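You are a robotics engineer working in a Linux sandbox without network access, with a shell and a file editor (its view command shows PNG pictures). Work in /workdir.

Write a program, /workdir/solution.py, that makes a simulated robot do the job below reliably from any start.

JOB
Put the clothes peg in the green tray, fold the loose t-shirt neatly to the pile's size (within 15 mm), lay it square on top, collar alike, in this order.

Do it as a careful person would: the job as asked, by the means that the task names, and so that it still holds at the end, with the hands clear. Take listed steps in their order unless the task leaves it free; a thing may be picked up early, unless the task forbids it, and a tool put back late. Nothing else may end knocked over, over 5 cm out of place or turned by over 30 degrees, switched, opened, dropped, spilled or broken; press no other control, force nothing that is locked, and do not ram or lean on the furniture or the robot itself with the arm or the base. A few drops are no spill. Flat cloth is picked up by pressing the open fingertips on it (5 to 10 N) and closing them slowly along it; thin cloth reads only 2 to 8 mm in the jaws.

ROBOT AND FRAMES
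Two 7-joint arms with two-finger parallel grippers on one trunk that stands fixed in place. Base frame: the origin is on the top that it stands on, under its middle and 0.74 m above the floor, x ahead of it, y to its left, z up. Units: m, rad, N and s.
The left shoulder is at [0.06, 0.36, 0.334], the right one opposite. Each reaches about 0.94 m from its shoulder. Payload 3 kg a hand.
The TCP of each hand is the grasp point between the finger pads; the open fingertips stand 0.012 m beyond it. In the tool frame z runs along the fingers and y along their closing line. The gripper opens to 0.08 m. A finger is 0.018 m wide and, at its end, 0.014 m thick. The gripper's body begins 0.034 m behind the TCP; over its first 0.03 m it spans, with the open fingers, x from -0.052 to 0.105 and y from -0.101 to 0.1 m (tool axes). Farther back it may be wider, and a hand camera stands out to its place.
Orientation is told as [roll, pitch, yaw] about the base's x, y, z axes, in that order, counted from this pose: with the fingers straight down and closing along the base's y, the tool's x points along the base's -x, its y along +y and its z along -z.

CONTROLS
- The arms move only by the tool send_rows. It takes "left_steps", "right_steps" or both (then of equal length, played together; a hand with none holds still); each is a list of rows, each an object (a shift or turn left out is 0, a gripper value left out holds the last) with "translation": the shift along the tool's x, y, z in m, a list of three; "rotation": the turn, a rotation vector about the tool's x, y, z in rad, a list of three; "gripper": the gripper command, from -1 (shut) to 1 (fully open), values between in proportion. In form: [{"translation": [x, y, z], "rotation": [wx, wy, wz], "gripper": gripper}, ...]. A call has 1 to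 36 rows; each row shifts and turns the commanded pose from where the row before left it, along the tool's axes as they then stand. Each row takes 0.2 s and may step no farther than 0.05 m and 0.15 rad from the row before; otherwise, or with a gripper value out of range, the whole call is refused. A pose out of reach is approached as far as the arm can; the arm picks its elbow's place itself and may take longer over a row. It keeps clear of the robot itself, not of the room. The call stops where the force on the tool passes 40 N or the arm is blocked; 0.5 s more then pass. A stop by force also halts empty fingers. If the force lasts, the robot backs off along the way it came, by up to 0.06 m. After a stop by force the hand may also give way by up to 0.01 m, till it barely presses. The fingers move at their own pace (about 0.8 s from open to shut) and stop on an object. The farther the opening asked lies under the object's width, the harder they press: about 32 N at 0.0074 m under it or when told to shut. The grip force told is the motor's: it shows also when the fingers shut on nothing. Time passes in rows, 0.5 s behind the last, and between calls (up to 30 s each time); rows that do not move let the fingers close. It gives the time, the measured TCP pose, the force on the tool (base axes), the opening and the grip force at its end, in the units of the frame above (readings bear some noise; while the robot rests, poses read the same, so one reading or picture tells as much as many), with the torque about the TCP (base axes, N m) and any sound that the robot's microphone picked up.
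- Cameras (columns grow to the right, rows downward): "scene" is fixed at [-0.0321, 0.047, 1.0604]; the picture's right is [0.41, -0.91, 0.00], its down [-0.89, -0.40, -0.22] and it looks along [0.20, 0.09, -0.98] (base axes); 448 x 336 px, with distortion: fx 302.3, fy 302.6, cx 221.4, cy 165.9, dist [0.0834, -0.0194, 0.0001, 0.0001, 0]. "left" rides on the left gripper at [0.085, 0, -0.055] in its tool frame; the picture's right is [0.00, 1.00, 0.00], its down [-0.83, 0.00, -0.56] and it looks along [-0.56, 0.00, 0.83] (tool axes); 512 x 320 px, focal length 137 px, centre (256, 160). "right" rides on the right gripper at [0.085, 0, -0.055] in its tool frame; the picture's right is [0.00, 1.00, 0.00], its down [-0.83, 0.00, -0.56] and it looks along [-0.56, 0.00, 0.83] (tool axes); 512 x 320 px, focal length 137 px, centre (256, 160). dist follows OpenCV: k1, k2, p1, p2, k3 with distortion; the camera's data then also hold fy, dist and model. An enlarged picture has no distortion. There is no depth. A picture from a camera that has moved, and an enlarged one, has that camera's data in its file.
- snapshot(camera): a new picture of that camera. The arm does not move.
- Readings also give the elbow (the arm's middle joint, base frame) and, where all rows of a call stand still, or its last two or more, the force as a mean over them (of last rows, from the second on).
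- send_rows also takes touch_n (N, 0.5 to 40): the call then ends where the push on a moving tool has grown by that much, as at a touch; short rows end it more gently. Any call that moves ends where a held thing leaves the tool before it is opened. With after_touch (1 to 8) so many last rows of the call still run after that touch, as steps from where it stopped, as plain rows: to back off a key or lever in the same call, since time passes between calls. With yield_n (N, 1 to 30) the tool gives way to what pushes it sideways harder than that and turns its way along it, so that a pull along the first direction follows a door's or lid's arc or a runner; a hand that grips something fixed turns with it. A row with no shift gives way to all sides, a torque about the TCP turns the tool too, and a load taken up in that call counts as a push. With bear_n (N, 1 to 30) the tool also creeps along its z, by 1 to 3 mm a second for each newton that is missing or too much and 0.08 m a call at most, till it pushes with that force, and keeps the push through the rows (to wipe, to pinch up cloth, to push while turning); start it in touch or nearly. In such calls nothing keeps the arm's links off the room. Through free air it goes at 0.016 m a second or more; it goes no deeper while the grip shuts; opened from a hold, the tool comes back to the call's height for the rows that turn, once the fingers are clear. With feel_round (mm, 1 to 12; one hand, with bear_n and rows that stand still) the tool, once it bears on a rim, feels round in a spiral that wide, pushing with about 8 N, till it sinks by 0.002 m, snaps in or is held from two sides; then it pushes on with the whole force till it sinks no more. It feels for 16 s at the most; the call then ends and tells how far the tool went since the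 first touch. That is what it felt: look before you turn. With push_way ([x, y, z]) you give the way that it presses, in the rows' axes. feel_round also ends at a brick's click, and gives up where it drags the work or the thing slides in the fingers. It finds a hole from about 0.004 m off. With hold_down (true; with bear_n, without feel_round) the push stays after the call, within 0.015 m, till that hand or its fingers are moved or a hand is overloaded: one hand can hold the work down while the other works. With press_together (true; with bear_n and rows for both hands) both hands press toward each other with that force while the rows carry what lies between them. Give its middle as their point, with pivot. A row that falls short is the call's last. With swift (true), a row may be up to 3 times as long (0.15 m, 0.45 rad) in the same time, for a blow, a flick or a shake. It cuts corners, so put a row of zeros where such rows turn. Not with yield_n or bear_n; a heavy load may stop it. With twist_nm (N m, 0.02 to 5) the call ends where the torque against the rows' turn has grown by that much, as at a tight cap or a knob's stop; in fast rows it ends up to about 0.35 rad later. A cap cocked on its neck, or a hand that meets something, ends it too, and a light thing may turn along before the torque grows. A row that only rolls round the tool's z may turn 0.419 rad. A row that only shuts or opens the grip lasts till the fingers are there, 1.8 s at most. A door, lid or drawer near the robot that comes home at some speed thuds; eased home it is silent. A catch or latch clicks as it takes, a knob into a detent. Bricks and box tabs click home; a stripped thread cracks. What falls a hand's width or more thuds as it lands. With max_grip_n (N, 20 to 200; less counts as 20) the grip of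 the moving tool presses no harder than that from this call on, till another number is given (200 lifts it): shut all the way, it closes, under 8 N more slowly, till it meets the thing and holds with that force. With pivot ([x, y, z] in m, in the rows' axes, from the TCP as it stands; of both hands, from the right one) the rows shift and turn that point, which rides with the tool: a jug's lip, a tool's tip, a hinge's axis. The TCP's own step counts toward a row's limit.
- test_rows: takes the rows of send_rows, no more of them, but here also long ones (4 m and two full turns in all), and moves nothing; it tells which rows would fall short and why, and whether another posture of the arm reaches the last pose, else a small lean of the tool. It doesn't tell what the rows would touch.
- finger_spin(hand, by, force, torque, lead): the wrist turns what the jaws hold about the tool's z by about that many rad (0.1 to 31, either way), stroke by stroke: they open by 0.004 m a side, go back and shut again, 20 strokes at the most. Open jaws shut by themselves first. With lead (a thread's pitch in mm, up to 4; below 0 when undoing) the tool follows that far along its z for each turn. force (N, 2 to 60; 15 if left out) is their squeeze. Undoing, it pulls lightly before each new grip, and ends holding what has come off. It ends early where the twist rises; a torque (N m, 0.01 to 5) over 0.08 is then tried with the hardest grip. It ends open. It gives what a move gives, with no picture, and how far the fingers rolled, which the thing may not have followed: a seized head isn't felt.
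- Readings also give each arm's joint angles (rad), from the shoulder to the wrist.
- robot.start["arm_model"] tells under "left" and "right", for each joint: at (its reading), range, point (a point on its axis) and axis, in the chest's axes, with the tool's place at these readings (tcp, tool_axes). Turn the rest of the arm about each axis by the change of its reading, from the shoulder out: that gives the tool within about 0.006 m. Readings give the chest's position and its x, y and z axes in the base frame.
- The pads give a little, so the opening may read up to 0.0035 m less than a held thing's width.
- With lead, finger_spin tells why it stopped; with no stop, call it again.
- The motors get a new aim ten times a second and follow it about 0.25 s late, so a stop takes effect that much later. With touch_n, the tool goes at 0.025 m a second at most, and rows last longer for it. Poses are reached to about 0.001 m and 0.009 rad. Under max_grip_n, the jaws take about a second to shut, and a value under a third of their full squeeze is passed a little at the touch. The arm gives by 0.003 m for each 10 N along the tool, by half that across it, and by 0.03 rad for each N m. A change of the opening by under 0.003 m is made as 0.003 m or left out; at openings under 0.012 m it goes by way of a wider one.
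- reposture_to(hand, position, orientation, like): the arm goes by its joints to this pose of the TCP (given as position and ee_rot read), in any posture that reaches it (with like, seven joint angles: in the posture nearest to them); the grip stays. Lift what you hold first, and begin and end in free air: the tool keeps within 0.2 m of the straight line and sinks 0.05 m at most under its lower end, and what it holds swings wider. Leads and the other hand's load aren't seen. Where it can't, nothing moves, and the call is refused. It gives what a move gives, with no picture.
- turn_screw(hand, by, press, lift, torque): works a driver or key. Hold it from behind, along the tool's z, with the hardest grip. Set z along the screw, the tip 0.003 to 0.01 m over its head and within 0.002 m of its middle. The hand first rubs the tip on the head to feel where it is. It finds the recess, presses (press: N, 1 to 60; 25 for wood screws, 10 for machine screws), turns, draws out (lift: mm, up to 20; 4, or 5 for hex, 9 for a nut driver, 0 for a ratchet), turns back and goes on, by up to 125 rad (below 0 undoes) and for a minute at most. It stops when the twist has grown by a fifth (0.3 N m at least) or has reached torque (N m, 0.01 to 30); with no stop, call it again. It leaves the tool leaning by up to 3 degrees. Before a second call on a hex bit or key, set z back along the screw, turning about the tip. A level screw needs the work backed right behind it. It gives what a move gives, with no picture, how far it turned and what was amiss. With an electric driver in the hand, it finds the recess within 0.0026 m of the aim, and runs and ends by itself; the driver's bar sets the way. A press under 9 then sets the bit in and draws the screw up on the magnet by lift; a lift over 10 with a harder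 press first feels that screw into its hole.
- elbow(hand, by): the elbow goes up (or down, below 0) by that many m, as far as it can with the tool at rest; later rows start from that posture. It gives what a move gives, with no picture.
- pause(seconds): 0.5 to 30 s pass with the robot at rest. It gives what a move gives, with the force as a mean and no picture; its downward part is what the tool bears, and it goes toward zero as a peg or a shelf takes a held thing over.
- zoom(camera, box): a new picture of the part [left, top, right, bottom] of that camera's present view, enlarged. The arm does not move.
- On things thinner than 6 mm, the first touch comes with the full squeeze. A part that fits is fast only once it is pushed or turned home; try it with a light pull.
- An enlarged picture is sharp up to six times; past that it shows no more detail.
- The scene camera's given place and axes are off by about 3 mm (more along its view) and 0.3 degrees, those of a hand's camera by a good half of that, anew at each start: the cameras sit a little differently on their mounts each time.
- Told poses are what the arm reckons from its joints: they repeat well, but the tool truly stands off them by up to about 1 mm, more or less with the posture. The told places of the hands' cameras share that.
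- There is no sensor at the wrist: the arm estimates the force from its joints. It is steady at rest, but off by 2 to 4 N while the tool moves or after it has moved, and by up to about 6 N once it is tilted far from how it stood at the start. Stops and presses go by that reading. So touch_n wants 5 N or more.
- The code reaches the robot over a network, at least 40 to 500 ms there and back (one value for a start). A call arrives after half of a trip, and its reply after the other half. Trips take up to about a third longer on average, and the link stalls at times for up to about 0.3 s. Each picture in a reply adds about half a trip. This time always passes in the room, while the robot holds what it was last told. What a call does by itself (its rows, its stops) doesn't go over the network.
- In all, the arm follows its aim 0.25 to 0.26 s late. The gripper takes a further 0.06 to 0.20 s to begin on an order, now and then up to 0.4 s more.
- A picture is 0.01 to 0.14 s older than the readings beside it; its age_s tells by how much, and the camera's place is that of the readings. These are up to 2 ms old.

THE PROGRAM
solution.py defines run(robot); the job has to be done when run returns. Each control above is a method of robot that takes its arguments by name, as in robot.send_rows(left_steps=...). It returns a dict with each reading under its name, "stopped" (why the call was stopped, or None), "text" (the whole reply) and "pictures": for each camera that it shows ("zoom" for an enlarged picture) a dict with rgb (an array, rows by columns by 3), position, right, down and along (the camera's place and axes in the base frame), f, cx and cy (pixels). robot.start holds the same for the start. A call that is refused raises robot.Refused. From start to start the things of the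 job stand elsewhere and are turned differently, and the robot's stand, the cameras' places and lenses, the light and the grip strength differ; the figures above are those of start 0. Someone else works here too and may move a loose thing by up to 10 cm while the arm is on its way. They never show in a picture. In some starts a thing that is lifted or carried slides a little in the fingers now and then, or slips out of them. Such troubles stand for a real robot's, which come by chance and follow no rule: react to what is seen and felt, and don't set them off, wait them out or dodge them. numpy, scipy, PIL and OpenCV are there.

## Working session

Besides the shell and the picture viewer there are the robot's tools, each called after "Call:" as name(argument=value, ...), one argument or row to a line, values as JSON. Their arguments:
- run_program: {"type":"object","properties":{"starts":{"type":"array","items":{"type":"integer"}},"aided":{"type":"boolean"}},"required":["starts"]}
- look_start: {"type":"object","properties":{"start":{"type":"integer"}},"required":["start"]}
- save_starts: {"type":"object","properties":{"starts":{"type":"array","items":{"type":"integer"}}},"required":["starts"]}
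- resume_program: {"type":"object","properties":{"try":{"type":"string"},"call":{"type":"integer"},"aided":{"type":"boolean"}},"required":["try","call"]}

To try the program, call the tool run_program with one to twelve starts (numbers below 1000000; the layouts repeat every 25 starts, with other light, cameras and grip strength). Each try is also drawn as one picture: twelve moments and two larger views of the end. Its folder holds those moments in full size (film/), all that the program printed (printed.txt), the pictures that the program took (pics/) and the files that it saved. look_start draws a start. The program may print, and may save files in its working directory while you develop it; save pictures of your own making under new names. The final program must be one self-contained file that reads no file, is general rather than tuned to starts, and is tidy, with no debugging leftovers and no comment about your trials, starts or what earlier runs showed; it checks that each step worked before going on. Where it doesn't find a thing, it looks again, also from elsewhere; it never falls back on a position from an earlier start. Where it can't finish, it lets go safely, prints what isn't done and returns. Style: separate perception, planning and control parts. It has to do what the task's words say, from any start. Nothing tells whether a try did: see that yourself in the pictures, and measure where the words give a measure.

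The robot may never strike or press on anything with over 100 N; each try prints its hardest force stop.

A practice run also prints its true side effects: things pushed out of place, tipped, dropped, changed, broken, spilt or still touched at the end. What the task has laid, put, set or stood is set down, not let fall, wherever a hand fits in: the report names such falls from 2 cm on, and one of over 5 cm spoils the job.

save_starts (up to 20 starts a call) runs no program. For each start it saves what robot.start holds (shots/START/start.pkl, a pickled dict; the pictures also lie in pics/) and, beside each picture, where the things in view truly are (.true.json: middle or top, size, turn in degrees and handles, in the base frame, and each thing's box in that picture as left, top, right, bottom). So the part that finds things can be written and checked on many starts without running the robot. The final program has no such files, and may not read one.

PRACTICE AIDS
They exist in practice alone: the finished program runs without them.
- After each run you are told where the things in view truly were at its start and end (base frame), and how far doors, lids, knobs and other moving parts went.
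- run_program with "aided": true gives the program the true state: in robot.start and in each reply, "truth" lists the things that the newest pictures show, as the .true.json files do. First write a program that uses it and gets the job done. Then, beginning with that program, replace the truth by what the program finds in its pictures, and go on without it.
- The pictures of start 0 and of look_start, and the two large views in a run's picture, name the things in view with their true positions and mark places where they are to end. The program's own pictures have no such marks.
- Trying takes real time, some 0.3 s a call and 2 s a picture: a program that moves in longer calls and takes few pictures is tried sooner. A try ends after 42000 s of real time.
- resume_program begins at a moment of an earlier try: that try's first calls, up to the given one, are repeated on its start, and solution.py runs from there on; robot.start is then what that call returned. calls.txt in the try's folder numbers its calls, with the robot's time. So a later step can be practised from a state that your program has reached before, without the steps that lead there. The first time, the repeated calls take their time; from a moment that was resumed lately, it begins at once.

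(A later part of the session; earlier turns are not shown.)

```bash
cd /workdir; ls; wc -l src/*.py; cat src/60_control.py
```

```text
__pycache__
calllog.txt
dev
log.txt
old
pics
runs
shots
solution.py
src
start0
   107 src/10_geom.py
   231 src/20_see.py
   179 src/30_cloth.py
   362 src/40_arm.py
   671 src/50_plan.py
   267 src/60_control.py
   399 src/70_job.py
  2216 total


# ================================================================ control

CLEAR_HEIGHT, THIN_HOLD, FIRM_GRIP, DRAG_PRESS = 0.2, 0.0016, 12.0, 8.0


class Hands:
    """Moves the two arms; every move is rehearsed first and checked afterwards."""

    def __init__(self, robot, planner):
        self.robot, self.planner, self.reading = robot, planner, robot.start
        self.told_shut = dict.fromkeys(HANDS, False)

    def call(self, control, **arguments):
        reply = getattr(self.robot, control)(**arguments)
        if "left_position" in reply:
            self.reading = reply
        return reply

    def send(self, rows, **options):
        for hand in rows:
            if "gripper" in rows[hand][-1]:
                self.told_shut[hand] = rows[hand][-1]["gripper"] == -1
        return self.call("send_rows", **{hand + "_steps": rows[hand] for hand in rows}, **options)

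    def joints(self, hands=HANDS):
        return {hand: np.array(self.reading[hand + "_joint angles"]) for hand in hands}

    def pose(self, hand):
        now = np.r_[self.reading[hand + "_position"], self.reading[hand + "_ee_rot"]]
        now[:3] += lean_shift(tool_axes(now[3:]))
        now[5] = self.planner.arms[hand].yaw_of(self.joints()[hand], now[5])
        return now

    def opening(self, hand):
        return self.reading[hand + "_gripper_width"]

    def force(self, hand):
        return np.array(self.reading[hand + "_force"])

    def holds(self, hand):
        return self.told_shut[hand] and self.opening(hand) > 0.0007

    def play(self, paths, step=0.045, opening=None, **options):
        """Sends rows through the waypoints. Returns whether the hands got to the last one."""
        paths = {hand: np.vstack([self.pose(hand), path]) for hand, path in paths.items()}
        counts, rows = steps_needed(paths.values(), step, 0.105), {}
        grip = {} if opening is None else {"gripper": 2 * opening / FULL_OPENING - 1}
        tracks = {hand: cut(path, counts) for hand, path in paths.items()}
        for hand, track in tracks.items():
            axes = tool_axes(track[:, 3:])
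            shifts = np.einsum("nji,nj->ni", axes[:-1], np.diff(track[:, :3] - lean_shift(axes), axis=0))
            turns = Rotation.from_matrix(axes[:-1].swapaxes(1, 2) @ axes[1:]).as_rotvec()
            rows[hand] = [{"translation": s.tolist(), "rotation": t.tolist(), **grip} for s, t in zip(shifts, turns)]
        for first in range(0, counts.sum(), 36):
            last = min(first + 36, counts.sum())
            reply = self.send({hand: rows[hand][first:last] for hand in rows}, **options)
            if reply["stopped"] or any(dist(self.pose(hand)[:3], tracks[hand][last, :3]) > 0.012 for hand in rows):
                return False
        return True

    def move(self, paths, slack, least=-0.02, **options):
        """Like play, after bending the hands' angles so that the arms stay clear."""
        paths = {hand: [self.pose(hand), *path] for hand, path in paths.items()}
        route, spare = self.planner.route(self.joints(), paths, [RIGID, *slack])
        if spare < least:
            raise NoRoom("there is no room for the arms to make a move")
        return self.play({hand: path[1:] for hand, path in route.items()}, **options)

    def set_opening(self, hands, opening):
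        self.send(dict.fromkeys(hands, [{"gripper": 2 * opening / FULL_OPENING - 1}]))

    def reposture(self, hand, posture):
        goal = self.planner.arms[hand].pose_at(posture)
        tcp = goal[:3] - lean_shift(tool_axes(goal[3:]))
        try:
            self.call("reposture_to", hand=hand, position=tcp.tolist(), orientation=wrap(goal[3:]).tolist(),
                      like=posture.tolist())
        except self.robot.Refused:
            return False
        return np.abs(self.joints()[hand] - posture).max() < 0.5 and dist(self.pose(hand)[:3], goal[:3]) < 0.02

    def swing(self, hand, posture):
        """Takes one arm to a posture by its joints: at once, in two halves, or else by rows along that way."""
        halfway = (self.joints()[hand] + posture) / 2
        if self.reposture(hand, posture) or all(self.reposture(hand, stop) for stop in (halfway, posture)):
            return True
        path = self.planner.swing_path(hand, self.joints()[hand], posture)
        track = cut(np.array([[self.pose(hand), *path]]), [2] * len(path))
        spare = self.planner.rehearse(self.joints(), {hand: track})[0]
        return (spare - np.minimum(spare[0] - 0.004, 0)).min() > -0.008 and self.play({hand: path})

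    def go_to(self, goals):
        """Brings the arms into the given postures through free air; draws them back first where no way is free."""
        barred, leasts = [], [0.0, -0.004, -0.012, -0.02]
        while leasts and len(barred) < 16:
            swings = self.planner.transit(self.joints(), goals, barred, leasts[0])
            if swings is None:
                del leasts[0]
                for hand in goals:
                    self.draw_back(hand, max(self.pose(hand)[2], 0.28), 0.09)
                continue
            for hand, posture in swings:
                before = self.joints()
                if not self.swing(hand, posture):
                    barred.append((hand, before, posture))
                    break
            else:
                return
        raise NoRoom("the arms found no free way")

    def draw_back(self, hand, height, wanted):
        path = self.planner.way_out(self.joints(), hand, self.pose(hand), height, wanted)
        path = path[dist(path, self.pose(hand)) > 0.005]
        if len(path):
            self.play({hand: path})

    def rise(self, hands=HANDS):
        for hand in hands:
            if self.pose(hand)[2] < CLEAR_HEIGHT - 0.03:
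                self.draw_back(hand, CLEAR_HEIGHT, COMFORT)

    def picture(self, hand, spot, radius):
        """A sharp picture of a round part of the table from where the hand is."""
        wide = self.call("snapshot", camera=hand)["pictures"][hand]
        box = window(wide, spot, radius)
        return self.call("zoom", camera=hand, box=box)["pictures"]["zoom"] if box else wide

    def look(self, spot, radius, holder=None, highest=0.48):
        """Brings a free hand over a spot, the other one out of the way unless it is the holder, and takes a picture."""
        free = [hand for hand in HANDS if hand != holder]
        staying = self.joints([holder] if holder else [])
        hand, posture = self.planner.viewpoint(spot, min(0.03 + 1.45 * radius, highest), free, staying)
        self.rise(free)
        self.go_to({**{other: self.planner.park(other, spot, posture[None]) for other in free if other != hand}, hand: posture})
        return self.picture(hand, spot, radius)

    def hover(self, route, idle):
        """Brings the hands to the first waypoints of a route and the idle arms to their postures."""
        self.rise(list(route) + [hand for hand in idle if not self.holds(hand)])
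        free = {hand: posture for hand, posture in idle.items() if not self.holds(hand)}
        self.go_to({**free, **{hand: self.planner.arms[hand].posture(path[0]) for hand, path in route.items()}})
        for hand, path in route.items():
            path[:, 5] += 2 * math.pi * round((self.pose(hand)[5] - path[0, 5]) / (2 * math.pi))

    def descend(self, route, opening, **options):
        """Goes down from the start of a route to where it takes hold. Returns whether the hands got there."""
        return (self.play({hand: [path[1]] for hand, path in route.items()}, opening=opening)
                and self.play({hand: [path[2]] for hand, path in route.items()}, step=0.015, **options))

    def shut(self, sweeps, thickness=0.0):
        """Closes the fingers slowly while each hand goes that far along their line.

        Returns the hands that hold nothing, or nothing of that thickness."""
        grips = np.linspace(2 * max(map(self.opening, sweeps)) / FULL_OPENING - 1, -1, 5)[1:]
        rows = {hand: [{"translation": [0, sweep / len(grips), 1e-4], "gripper": grip} for grip in grips] + [{"gripper": -1}]
                for hand, sweep in sweeps.items()}
        if self.send(rows)["stopped"] or any(self.reading[hand + "_grasp_force"] < FIRM_GRIP for hand in sweeps):
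            self.set_opening(sweeps, 0)
        return [hand for hand in sweeps if not self.holds(hand) or self.opening(hand) < thickness]

    def pinch(self, route, move):
        """Presses the open fingertips on the cloth where a route takes hold and closes them along it.

        A hand that has caught too little tries again, a little farther in."""
        starts = {hand: move.pinch_start(path[2]) for hand, path in route.items()}
        if not self.descend({hand: [*path[:2], starts[hand][0]] for hand, path in route.items()}, BITE):
            raise Trouble("the fingers did not get down to the shirt")
        thin = self.shut({hand: sweep for hand, (_, sweep) in starts.items()}, max(move.thickness, THIN_HOLD))
        for again, thickness in ((1, THIN_HOLD), (2, 0.0)):
            if thin:
                goals = {hand: starts[hand][0] + again * np.r_[0.004 * move.inward, -0.0005, 0, 0, 0] for hand in thin}
                self.set_opening(thin, 0.016)
                self.play({hand: [raised(self.pose(hand), goal[2] + 0.025)] for hand, goal in goals.items()})
                self.play({hand: [raised(goal, goal[2] + 0.025)] * 2 + [goal] for hand, goal in goals.items()}, 0.013, BITE)
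                thin = self.shut({hand: starts[hand][1] for hand in thin}, thickness)
        if thin:
            raise Trouble("the fingers got no hold of the shirt")

    def carry(self, paths, step):
        if not self.play(paths, step=step) or not all(self.holds(hand) for hand in paths):
            raise Trouble("what was carried did not get to its place")

    def let_go(self, move, route):
        """Opens a little, slides the fingers off what they held and lifts them to the route's last waypoints."""
        self.set_opening(list(route), move.release)
        if move.wipe.any():
            self.play({hand: [path[-2]] for hand, path in route.items()}, step=0.015)
        self.play({hand: [raised(self.pose(hand), self.pose(hand)[2] + 0.04), path[-1]] for hand, path in route.items()})

    def take(self, moves, **choice):
        """Takes hold of the cloth for one of the moves. Returns that move and its route."""
        move, route, idle = self.planner.choose(moves, **choice)
        empty = {hand: path for hand, path in route.items() if not self.holds(hand)}
        self.hover(empty, idle)
        self.pinch(empty, move)
        return move, route

    def refit(self, move, route=None):
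        """The route of a move whose hold has been taken, fitted to how the arms really stand."""
        paths, slack = move.in_full()
        paths = {hand: np.vstack([self.pose(hand), path[3:]]) for hand, path in (route or paths).items()}
        fits = []
        for freedom in (0.3, 0.5, 0.7) if route else (1.0, 1.0, 1.0):
            if all(spare < 0.002 for _, spare in fits):
                fits.append(self.planner.route(self.joints(), paths, freedom * np.array([RIGID, *slack[3:]])))
        route, spare = max(fits, key=lambda fit: fit[1])
        if spare < -0.02:
            raise NoRoom("there is no room for the arms to make a move")
        return {hand: path[1:] for hand, path in route.items()}

    def lay(self, move, route=None):
        """Goes on with a move whose hold has been taken, and lets go."""
        route = self.refit(move, route)
        self.carry({hand: path[:-2 - move.landing] for hand, path in route.items()}, move.step)
        if move.landing:
            self.call("pause", seconds=move.rest)
            self.carry({hand: path[-2 - move.landing:-2] for hand, path in route.items()}, move.step)
        self.let_go(move, route)

    def handle(self, moves, **choice):
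        """Makes one of the moves with the cloth from taking hold to letting go. Returns that move."""
        move, route = self.take(moves, **choice)
        self.lay(move, route)
        return move

    def drag(self, route, idle, opening, load=0.0):
        """Bears down lightly with the open fingertips and slides what lies under them, which may bear a load that high."""
        self.hover(route, idle)
        (hand, path), = route.items()
        if self.play({hand: [path[1], raised(path[2], path[2, 2] + 0.012 + load)]}, step=0.03, opening=opening):
            self.play({hand: [path[2]]}, step=0.002, touch_n=5)
        now = self.pose(hand)
        down = -tool_axes(now[3:])[2]
        stops = [raised(stop, now[2]) for stop in path[3:-2]]
        self.play({hand: [now] * 3 + stops}, step=0.012, bear_n=DRAG_PRESS, push_way=down.tolist())
        self.rise()

    def push(self, route, idle):
        """Lowers the open fingers beside a thing and slides it before them."""
        self.hover(route, idle)
        if self.descend(route, 0.065, touch_n=12):
            self.play({hand: path[3:-2] for hand, path in route.items()}, step=0.02)
        self.rise()

    def set_down(self, spot):
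        """Lowers whatever the hands still hold, near a spot if it hangs high, then opens and lifts them."""
        high = [hand for hand in HANDS if self.holds(hand) and self.pose(hand)[2] > 0.06]
        for hand in HANDS:
            if hand not in high:
                self.set_opening([hand], 0.035)
                self.rise([hand])
        try:
            if len(high) == 1 and self.pose(high[0])[2] > 0.16:
                hand, now = high[0], self.pose(high[0])
                path = np.array([pose(spot, now[2], now[5]), pose(spot, 0.1, now[5])])
                self.go_to({OTHER[hand]: self.planner.park(OTHER[hand], spot, self.planner.arms[hand].easy_posture(path))})
                self.move({hand: path}, [ALOFT, ALOFT])
            if high:
                self.move({hand: [pose(self.pose(hand)[:2], self.planner.room.level(self.pose(hand)[:2]) + 0.035,
                                       self.pose(hand)[5])] for hand in high}, [LEANING])
        except NoRoom:
            pass
        if high:
            self.set_opening(high, 0.035)
        self.rise()
```

```bash
cd /workdir; cat src/70_job.py
```

```text
# ================================================================ the job

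LOAD_HEIGHT, STACKING_LOSS = 0.03, 0.004
SIDE_SPRING_BACK = np.array([(0.008, -0.002), (0.007, 0.003)])  # of each side fold, at the hem and at the sleeve


class Job:
    def __init__(self, robot):
        chest = np.array(robot.start["chest position"])
        self.planner = ArmPlanner({hand: Arm(hand, robot.start["arm_model"][hand], chest) for hand in HANDS}, None)
        self.robot, self.hands = robot, Hands(robot, self.planner)
        self.undone = ["put the peg in the tray", "fold the t-shirt neatly and lay it on the pile"]
        self.shirt_spot = self.work_spot = self.workplace = self.held = self.tray_home = None
        self.load = 0.0

    @property
    def room(self):
        return self.planner.room

    def do(self):
        self.survey()
        self.put_peg_in_tray()
        del self.undone[0]
        for tolerance in (0.012, 0.012, 0.013, 0.015, 0.025):
            if self.attempt(self.fold_and_stack, tolerance):
                del self.undone[0]
                return
        raise Trouble("the t-shirt did not come out neat")

    def attempt(self, step, *arguments):
        """Runs a step. If it goes wrong, sets down what is held and returns None."""
        try:
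            return step(*arguments)
        except Trouble:
            self.hands.set_down(self.work_spot)
            return None

    # ---------------------------------------------------------------- finding things

    def look_round(self):
        """Pictures to all sides, taken by rolling the wrists; an elbow that stands back is first brought forward."""
        pictures = []
        for hand in HANDS:
            if self.hands.joints()[hand][1] < -0.5:
                self.hands.play({hand: [self.hands.pose(hand) + [0.07, 0, 0, 0, 0, 0]]}, step=0.015)
            for roll in (1.3, -0.8, -2.85):
                if self.hands.reposture(hand, np.r_[self.hands.joints()[hand][:6], roll]):
                    pictures.append(self.hands.call("snapshot", camera=hand)["pictures"][hand])
        return pictures

    def search_spots(self):
        """Places from which the table in reach can be searched."""
        spots = area_points(Box(self.room.table.centre, self.room.table.angle, self.room.table.size - 0.4), 0.3)
        spots = spots[np.max([self.room.ease(hand, spots) for hand in HANDS], 0) > -0.05]
        return list(spots[np.argsort(dist(spots, (0.35, 0.0)))])

    def survey(self):
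        pictures = list(self.robot.start["pictures"].values()) + self.look_round()
        further = None
        while True:
            survey = Survey(pictures)
            table = survey.table()
            tray_spot, spots = survey.tray_spot(table), survey.cloth_spots(table)
            rough = Box(np.mean(spots or [WORK_AREA.centre], 0), 0.0, (0.2, 0.2), PILE_HEIGHT)
            self.planner.room = Room(table, rough, rough, [])
            if tray_spot is not None and len(spots) == 2 and self.identify(table, tray_spot, spots, pictures):
                return
            further = self.search_spots() if further is None else further
            if not further:
                raise Trouble("the tray, the pile and the loose t-shirt were not all found")
            pictures.append(self.hands.look(further.pop(0), 0.4))

    def identify(self, table, tray_spot, spots, pictures):
        """Looks closely at the tray and at the two patches of cloth, of which the squarer one is the pile."""
        pictures += [self.hands.look(spot, 0.26) for spot in (*spots, tray_spot)]
        tray = find_tray(pictures[-1], tray_spot)
        boxes = [find_pile(picture, spot) for picture, spot in zip(pictures[-3:], spots)]
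        which = int(boxes[1][1] > boxes[0][1])
        pile, fill = boxes[which]
        if tray is None or fill < 0.83:
            return False
        self.shirt_spot = spots[1 - which]
        known = [tray, pile, around(self.shirt_spot, 0.22)]
        self.planner.room = Room(table, pile, tray, Survey(pictures).other_things(table, known))
        self.work_spot = spread_places(self.room, 1, False).best()[0][0].world([0.16, 0])
        return True

    def see_shirt(self, radius=0.31, z=0.004):
        """The loose shirt, whole if that can be."""
        cloth, spots = None, [self.shirt_spot, *self.search_spots()]
        for tries in range(len(spots)):
            spot = cloth.centre if cloth else spots[tries]
            cloth = find_cloth(self.hands.look(spot, radius + 0.04 * tries), spot, self.room, z)
            if cloth and (cloth.whole or tries >= 2):
                self.shirt_spot = cloth.centre
                return cloth
        raise Trouble("the loose t-shirt was not found")

    def see_pile(self, expected):
        """Finds the pile again, whose size and whose collar's end are known."""
        for radius in (0.22, 0.3, 0.36):
            box, fill = find_pile(self.hands.look(expected.centre, radius), expected.centre, PILE_HEIGHT + self.load)
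            if fill > 0.75:
                period = math.pi if box.size[0] > 1.1 * box.size[1] else math.pi / 2
                likely = expected.angle + 0.4 * wrap(self.room.pile.angle - expected.angle)
                self.room.pile = moved(expected, box.centre, likely + wrap(box.angle - likely, period))
                return box
        raise Trouble("the pile was not found again")

    # ---------------------------------------------------------------- the peg

    def peg_in(self, picture, spot, size):
        free = lambda points: (np.minimum(self.room.fixed_gap(points), self.room.pile.gap(points)) > 0.005) & (
            self.room.table.gap(points) < -0.01)
        return find_peg(picture, around(spot, size), free)

    def peg_is_in_tray(self):
        picture = self.hands.look(self.room.tray.centre, 0.17)
        tray = self.room.tray = find_tray(picture, self.room.tray.centre) or self.room.tray
        peg = find_peg(picture, around(tray.centre, 0.25), lambda points: tray.gap(points) < -0.01, 0.004)
        return peg is not None and tray.gap(peg.corners()).max() < 0.004

    def put_peg_in_tray(self):
        for spot in 2 * [self.shirt_spot, self.work_spot, *self.search_spots()]:
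            peg = self.peg_in(self.hands.look(spot, 0.36), spot, 0.75)
            if peg and self.attempt(self.move_peg, peg) and self.peg_is_in_tray():
                return
        if not self.peg_is_in_tray():
            raise Trouble("the peg was not found or could not be moved")

    def move_peg(self, peg):
        """Carries the peg to the tray or, if no hand reaches both, to where the other hand can take it over."""
        try:
            return self.carry_peg(peg, self.room.tray)
        except NoRoom:
            self.carry_peg(peg, handover_place(self.room, self.see_shirt()))
            return False

    def carry_peg(self, peg, place):
        hands = self.hands
        for _ in range(4):
            move, route, idle = self.planner.choose(peg_moves(self.planner, peg, place), enough=0.004)
            (hand, path), aimed = next(iter(route.items())), peg
            hands.hover(route, idle)
            picture = hands.picture(hand, aimed.centre, 0.15)
            peg = self.peg_in(picture, aimed.centre, 0.14) or self.peg_in(picture, aimed.centre, 0.32)
            if peg is None:
                return False
            if dist(peg.centre, aimed.centre) < 0.012 and abs(wrap(peg.angle - aimed.angle, math.pi)) < 0.2:
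                break
        path[:4, :2] += peg.centre - aimed.centre
        if not hands.descend(route, 0.034, touch_n=12) or hands.shut({hand: 0.0}) or hands.opening(hand) > 0.025:
            hands.set_opening([hand], 0.04)
            raise Trouble("the fingers got no hold of the peg")
        hands.carry({hand: path[3:5]}, move.step)
        if place is self.room.tray:
            self.room.tray = find_tray(hands.picture(hand, place.centre, 0.2), place.centre) or place
            path[4:, :2] += self.room.tray.centre - place.centre
            path[4:, 5] += np.clip(wrap(self.room.tray.angle - place.angle, math.pi), -0.5, 0.5)
        hands.carry({hand: [raised(path[5], path[5, 2] + 0.04)]}, move.step)
        hands.play({hand: [path[5]]}, step=0.01, touch_n=6)
        hands.let_go(move, route)
        return True

    # ---------------------------------------------------------------- making room

    def see_tray(self, expected):
        self.room.tray = find_tray(self.hands.look(expected.centre, 0.22), expected.centre) or self.room.tray
        return self.room.tray

    def slide_tray(self, goal):
        """Slides the tray to a goal. Returns whether it is there."""
        tray = self.see_tray(self.room.tray)
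        for _ in range(4):
            if dist(tray.centre, goal.centre) < 0.015 and abs(wrap(tray.angle - goal.angle, math.pi)) < 0.2:
                return True
            self.hands.drag(*self.planner.choose(tray_moves(tray, goal))[1:], 0.045)
            tray = self.see_tray(goal)
        return False

    def slide_pile(self, *ways):
        """Slides the pile to a goal, each stroke in the first of the ways that is open. Returns whether it is there."""
        for _ in range(14):
            if ways[0].miss() < 1:
                break
            for sliding in ways:
                with contextlib.suppress(NoRoom):
                    expected, route, idle = sliding.next_stroke()
                    if isinstance(sliding, Pushing):
                        self.hands.push(route, idle)
                    else:
                        self.hands.drag(route, idle, 0.075, self.load)
                    break
            else:
                break
            self.see_pile(expected)
        return ways[0].miss() < 1.3

    def drag_pile(self, goal, cloth):
        return self.slide_pile(Dragging(self.planner, goal, (0.012, 0.08), cloth))

    def return_pile(self):
        """Puts the pile back where it stood; pressing on a shirt that lies on it is the last resort."""
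        if not self.load:
            return self.drag_pile(self.room.pile_home, self.see_shirt().outline)
        return self.slide_pile(*[way(self.planner, self.room.pile_home, (0.024, 0.24)) for way in (Pushing, Dragging)])

    def make_room(self):
        if self.load and not any(self.attempt(self.take_off_pile) for _ in range(3)):
            raise Trouble("the t-shirt could not be taken off the pile again")
        cloth = self.see_shirt(0.26)
        aside = None if self.tray_home else tray_parking_place(self.room, cloth)
        if aside:
            self.tray_home = self.see_tray(self.room.tray)
            self.attempt(self.slide_tray, aside)
        self.attempt(self.drag_pile, parking_place(self.room, cloth.outline), cloth.outline)
        self.workplace = Workplace(self.planner)

    def check_pile(self):
        """Looks where the pile is. If somebody has moved it, it belongs there from now on."""
        old = self.room.pile
        self.see_pile(old)
        if dist(self.room.pile.centre, old.centre) > 0.04 > dist(old.centre, self.room.pile_home.centre):
            self.room.pile_home = self.room.pile

    # ---------------------------------------------------------------- spreading the shirt

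    def hang_frames(self, near):
        order = sorted(HANDS, key=lambda hand: -dist(SHOULDER[hand], self.room.pile_home.centre))
        return {hand: hang_places(self.room, hand, near).best()[0][0] for hand in order}

    def hang(self, moves):
        """Lifts the shirt with one hand and lets its end trail on the table. Returns that hand."""
        move, route = self.hands.take(moves, enough=0.0)
        (holder, path), = self.hands.refit(move, route).items()
        self.hands.carry({holder: path[:-2]}, move.step)
        return holder

    def take_off_pile(self):
        """Lifts the shirt off the pile, by a part that lies beside it if there is one, and puts it on the table."""
        pile, frames = self.room.pile, self.hang_frames(self.work_spot)
        beside = find_cloth(self.hands.look(pile.centre, 0.36), pile.centre, self.room)
        if beside and beside.size > 0.012:
            grips = [pinch_pose(self.room, corner, 0.0) for corner in fresh_corners(beside, [pile.centre])]
        else:
            grips = [pose(pile.world([0.06, across]), pile.height + PINCH_HEIGHT + 0.005, pile.angle) for across in (0.06, -0.06)]
        self.hang(hang_move(hand, grip, frames[hand]) for grip in grips for hand in frames)
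        self.load, self.shirt_spot = 0.0, self.work_spot
        self.hands.set_down(self.work_spot)
        return True

    def hang_and_spread(self, cloth, failures):
        """Lets the shirt hang from a corner, takes its lowest point with the other hand and lays it out between them."""
        frames = self.hang_frames(self.workplace.spreading[0][0].centre)
        corners = fresh_corners(cloth, self.held or [cloth.centre])
        holder = self.hang(hang_move(hand, pinch_pose(self.room, corner, turn), frames[hand])
                           for corner in corners[failures % len(corners):] + corners for hand in frames
                           for turn in PINCH_TURNS if self.room.ease(hand, corner.point) > -0.06)
        spot = frames[holder].world([0.06, 0])
        tail = find_cloth(self.hands.look(spot, 0.19, holder), spot, self.room)
        if tail is None:
            raise Trouble("the t-shirt did not hang from the hand")
        held, tip = self.hands.pose(holder), tail_corner(tail, direction(frames[holder].angle))
        grips = [{holder: held, OTHER[holder]: pinch_pose(self.room, tip, turn)} for turn in PINCH_TURNS]
        self.spread(grips, dist(tip.point, held[:2]) + held[2] - 0.03, staying=self.hands.joints([holder]))
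        return "hung"

    def spread(self, grips, span, **choice):
        moves = (spread_move(two, span, *place) for two in grips for place in self.workplace.spreading)
        self.note_landing(self.hands.handle(moves, **choice))

    def note_landing(self, move):
        self.shirt_spot, self.held = move.landing_spot(), [path[-1, :2] for path in move.paths.values()]

    def spread_by(self, corners):
        """Takes two corners of the lying shirt and lays it out between them."""
        pairs = sorted(itertools.permutations(corners), key=lambda two: -self.room.pair_ease(two[0].point, two[1].point))
        grips = [{hand: pinch_pose(self.room, corner, turn) for hand, corner, turn in zip(HANDS, pairs[0], turns)}
                 for turns in itertools.product(PINCH_TURNS, repeat=2)]
        self.spread(grips, dist(corners[0].point, corners[1].point) + 0.02)
        return "spread"

    def lay_by_hem(self, hem, face_up, turns_left=2):
        """Lays the shirt face down by its hem where it can be folded, if need be after putting it down turned."""
        inward, holds = unit(left_of(hem[1] - hem[0])), self.workplace.laying_holds(hem, face_up)
        try:
            move, route = self.hands.take(hem_move(*grips, inward, frame, side) for grips, frame, side in 2 * holds)
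        except NoRoom:
            if turns_left:
                return self.lay_by_hem(*self.turn_hem(hem, face_up), turns_left - 1)
            raise
        self.hands.lay(move, route)
        self.note_landing(move)
        return "laid"

    def turn_hem(self, hem, face_up):
        """Puts the hem down where it can be taken anew. Returns it, and whether the face is now up."""
        options = self.workplace.turning_moves(hem, face_up)
        move = self.hands.handle(options)
        self.note_landing(move)
        expected, face_up = options[move]
        hem = corners_near(self.see_shirt(0.25), expected)
        if hem is None:
            raise Trouble("the hem did not stay where it was put")
        return hem, face_up

    def lay_flat(self):
        """Works the shirt till it lies flat and face down. Returns its shape."""
        done, self.held = [], None
        for _ in range(16):
            cloth = self.see_shirt()
            hem = cloth.hem()
            if hem and done[-1:] == ["laid"] and not cloth.shows_print:
                if lies_flat(spread_shape(cloth, hem), 0.012 + 0.002 * done.count("uneven")):
                    return spread_shape(cloth, hem)
                done.append("uneven")
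            since = list(itertools.takewhile(lambda step: step != "hung", reversed(done)))
            if hem and since[:1] == ["uneven"] and since.count("uneven") == 2:
                done.append(self.attempt(self.spread_by, outer_corners(cloth, spread_shape(cloth, hem))))
            elif hem and len(since) < 12 and since.count(None) < 3:
                done.append(self.attempt(self.lay_by_hem, hem, cloth.shows_print))
            elif done and since in ([], ["spread"]) and cloth.size > UNFURLED_AREA:
                done.append(self.attempt(self.spread_by, sleeve_tips(cloth, self.held)))
            else:
                done.append(self.attempt(self.hang_and_spread, cloth, since.count(None)))
        raise Trouble("the t-shirt could not be laid flat")

    # ---------------------------------------------------------------- folding and stacking

    def fold(self, shape, moves, middle, radius, z):
        """Makes a fold and measures the shirt, now round that middle. A try that left it as it was is made again."""
        for _ in range(3):
            done = self.attempt(self.hands.handle, 2 * moves)
            self.shirt_spot = shape.at(*middle)
            cloth = self.see_shirt(radius, z)
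            if done:
                return Shape(cloth.outline, shape.frame.centre, shape.frame.angle)
            if np.abs(cloth.depth(shape.outline)).max() > 0.02:
                break
        raise Trouble("a fold could not be made")

    def fold_sides(self, flat, width):
        """Folds both sides of the flat shirt in; the second makes up for the first. Returns the strip."""
        first, second = width / 2 - SIDE_SPRING_BACK
        shape = self.fold(flat, side_fold_moves(self.room, flat, 1, first), (SHIRT_LENGTH / 2, -0.04), 0.28, 0.004)
        misses = np.array([shape.edge(1, *part).mean() for part in ((0.015, 0.05), (0.27, 0.36))]) - first
        if np.abs(misses).max() > 0.025:
            raise Trouble("the first side was not folded in straight")
        moves = side_fold_moves(self.room, shape, -1, np.where(misses > 0, 0.6, 0.4) * misses - second)
        return self.fold(shape, moves, (SHIRT_LENGTH / 2, 0), 0.26, 0.008).centred(0.03, 0.36)

    def fold_across(self, strip, length):
        """Folds the strip's collar end over. Returns the folded shirt, face up and measured from its fold."""
        folded = self.fold(strip, cross_fold_moves(strip, length), (0.08, 0), 0.2, 0.014)
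        fold = folded.at(np.median(folded.end(1, -0.07, 0.07)), 0)
        return Shape(folded.outline, fold, folded.frame.angle + math.pi).centred(0.03, 0.17)

    def stack(self, package):
        """Lays the folded shirt on the pile, which is first slid up to it."""
        self.check_pile()
        if not self.drag_pile(stacking_place(package, self.room.pile), package.outline):
            raise Trouble("the pile could not be brought to the folded t-shirt")
        move, route = self.hands.take(3 * stack_moves(package, self.room.pile), enough=0.005)
        self.load = LOAD_HEIGHT
        self.hands.lay(move, route)

    def fold_and_stack(self, tolerance):
        self.make_room()
        length, width = np.minimum(self.room.pile.size, LARGEST_FOLD)
        strip = self.fold_sides(self.lay_flat(), width - 0.005)
        if strip_fault(strip, width) > tolerance:
            raise Trouble("the sides were not folded in neatly")
        package = self.fold_across(strip, length + STACKING_LOSS)
        if package_fault(package, length + STACKING_LOSS, width) > tolerance:
            raise Trouble("the t-shirt was not folded across neatly")
        self.stack(package)
        fault = stack_fault(self.hands.look(self.room.pile.centre, 0.24, highest=0.24), self.room.pile)
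        self.attempt(self.return_pile)
        return fault < tolerance + 0.003

    def finish(self):
        """Lets go of everything and puts the pile and the tray back where they were."""
        if self.work_spot is not None:
            self.hands.set_down(self.work_spot)
            if not any(self.attempt(self.return_pile) for _ in range(2)):
                print("Not done: put the pile back in its place.")
            if self.tray_home and not any(self.attempt(self.slide_tray, self.tray_home) for _ in range(2)):
                print("Not done: put the tray back in its place.")


def run(robot):
    job = Job(robot)
    try:
        job.do()
    except (Trouble, robot.Refused) as trouble:
        print(f"Not done: {', '.join(job.undone)} ({trouble}).")
    job.finish()
```

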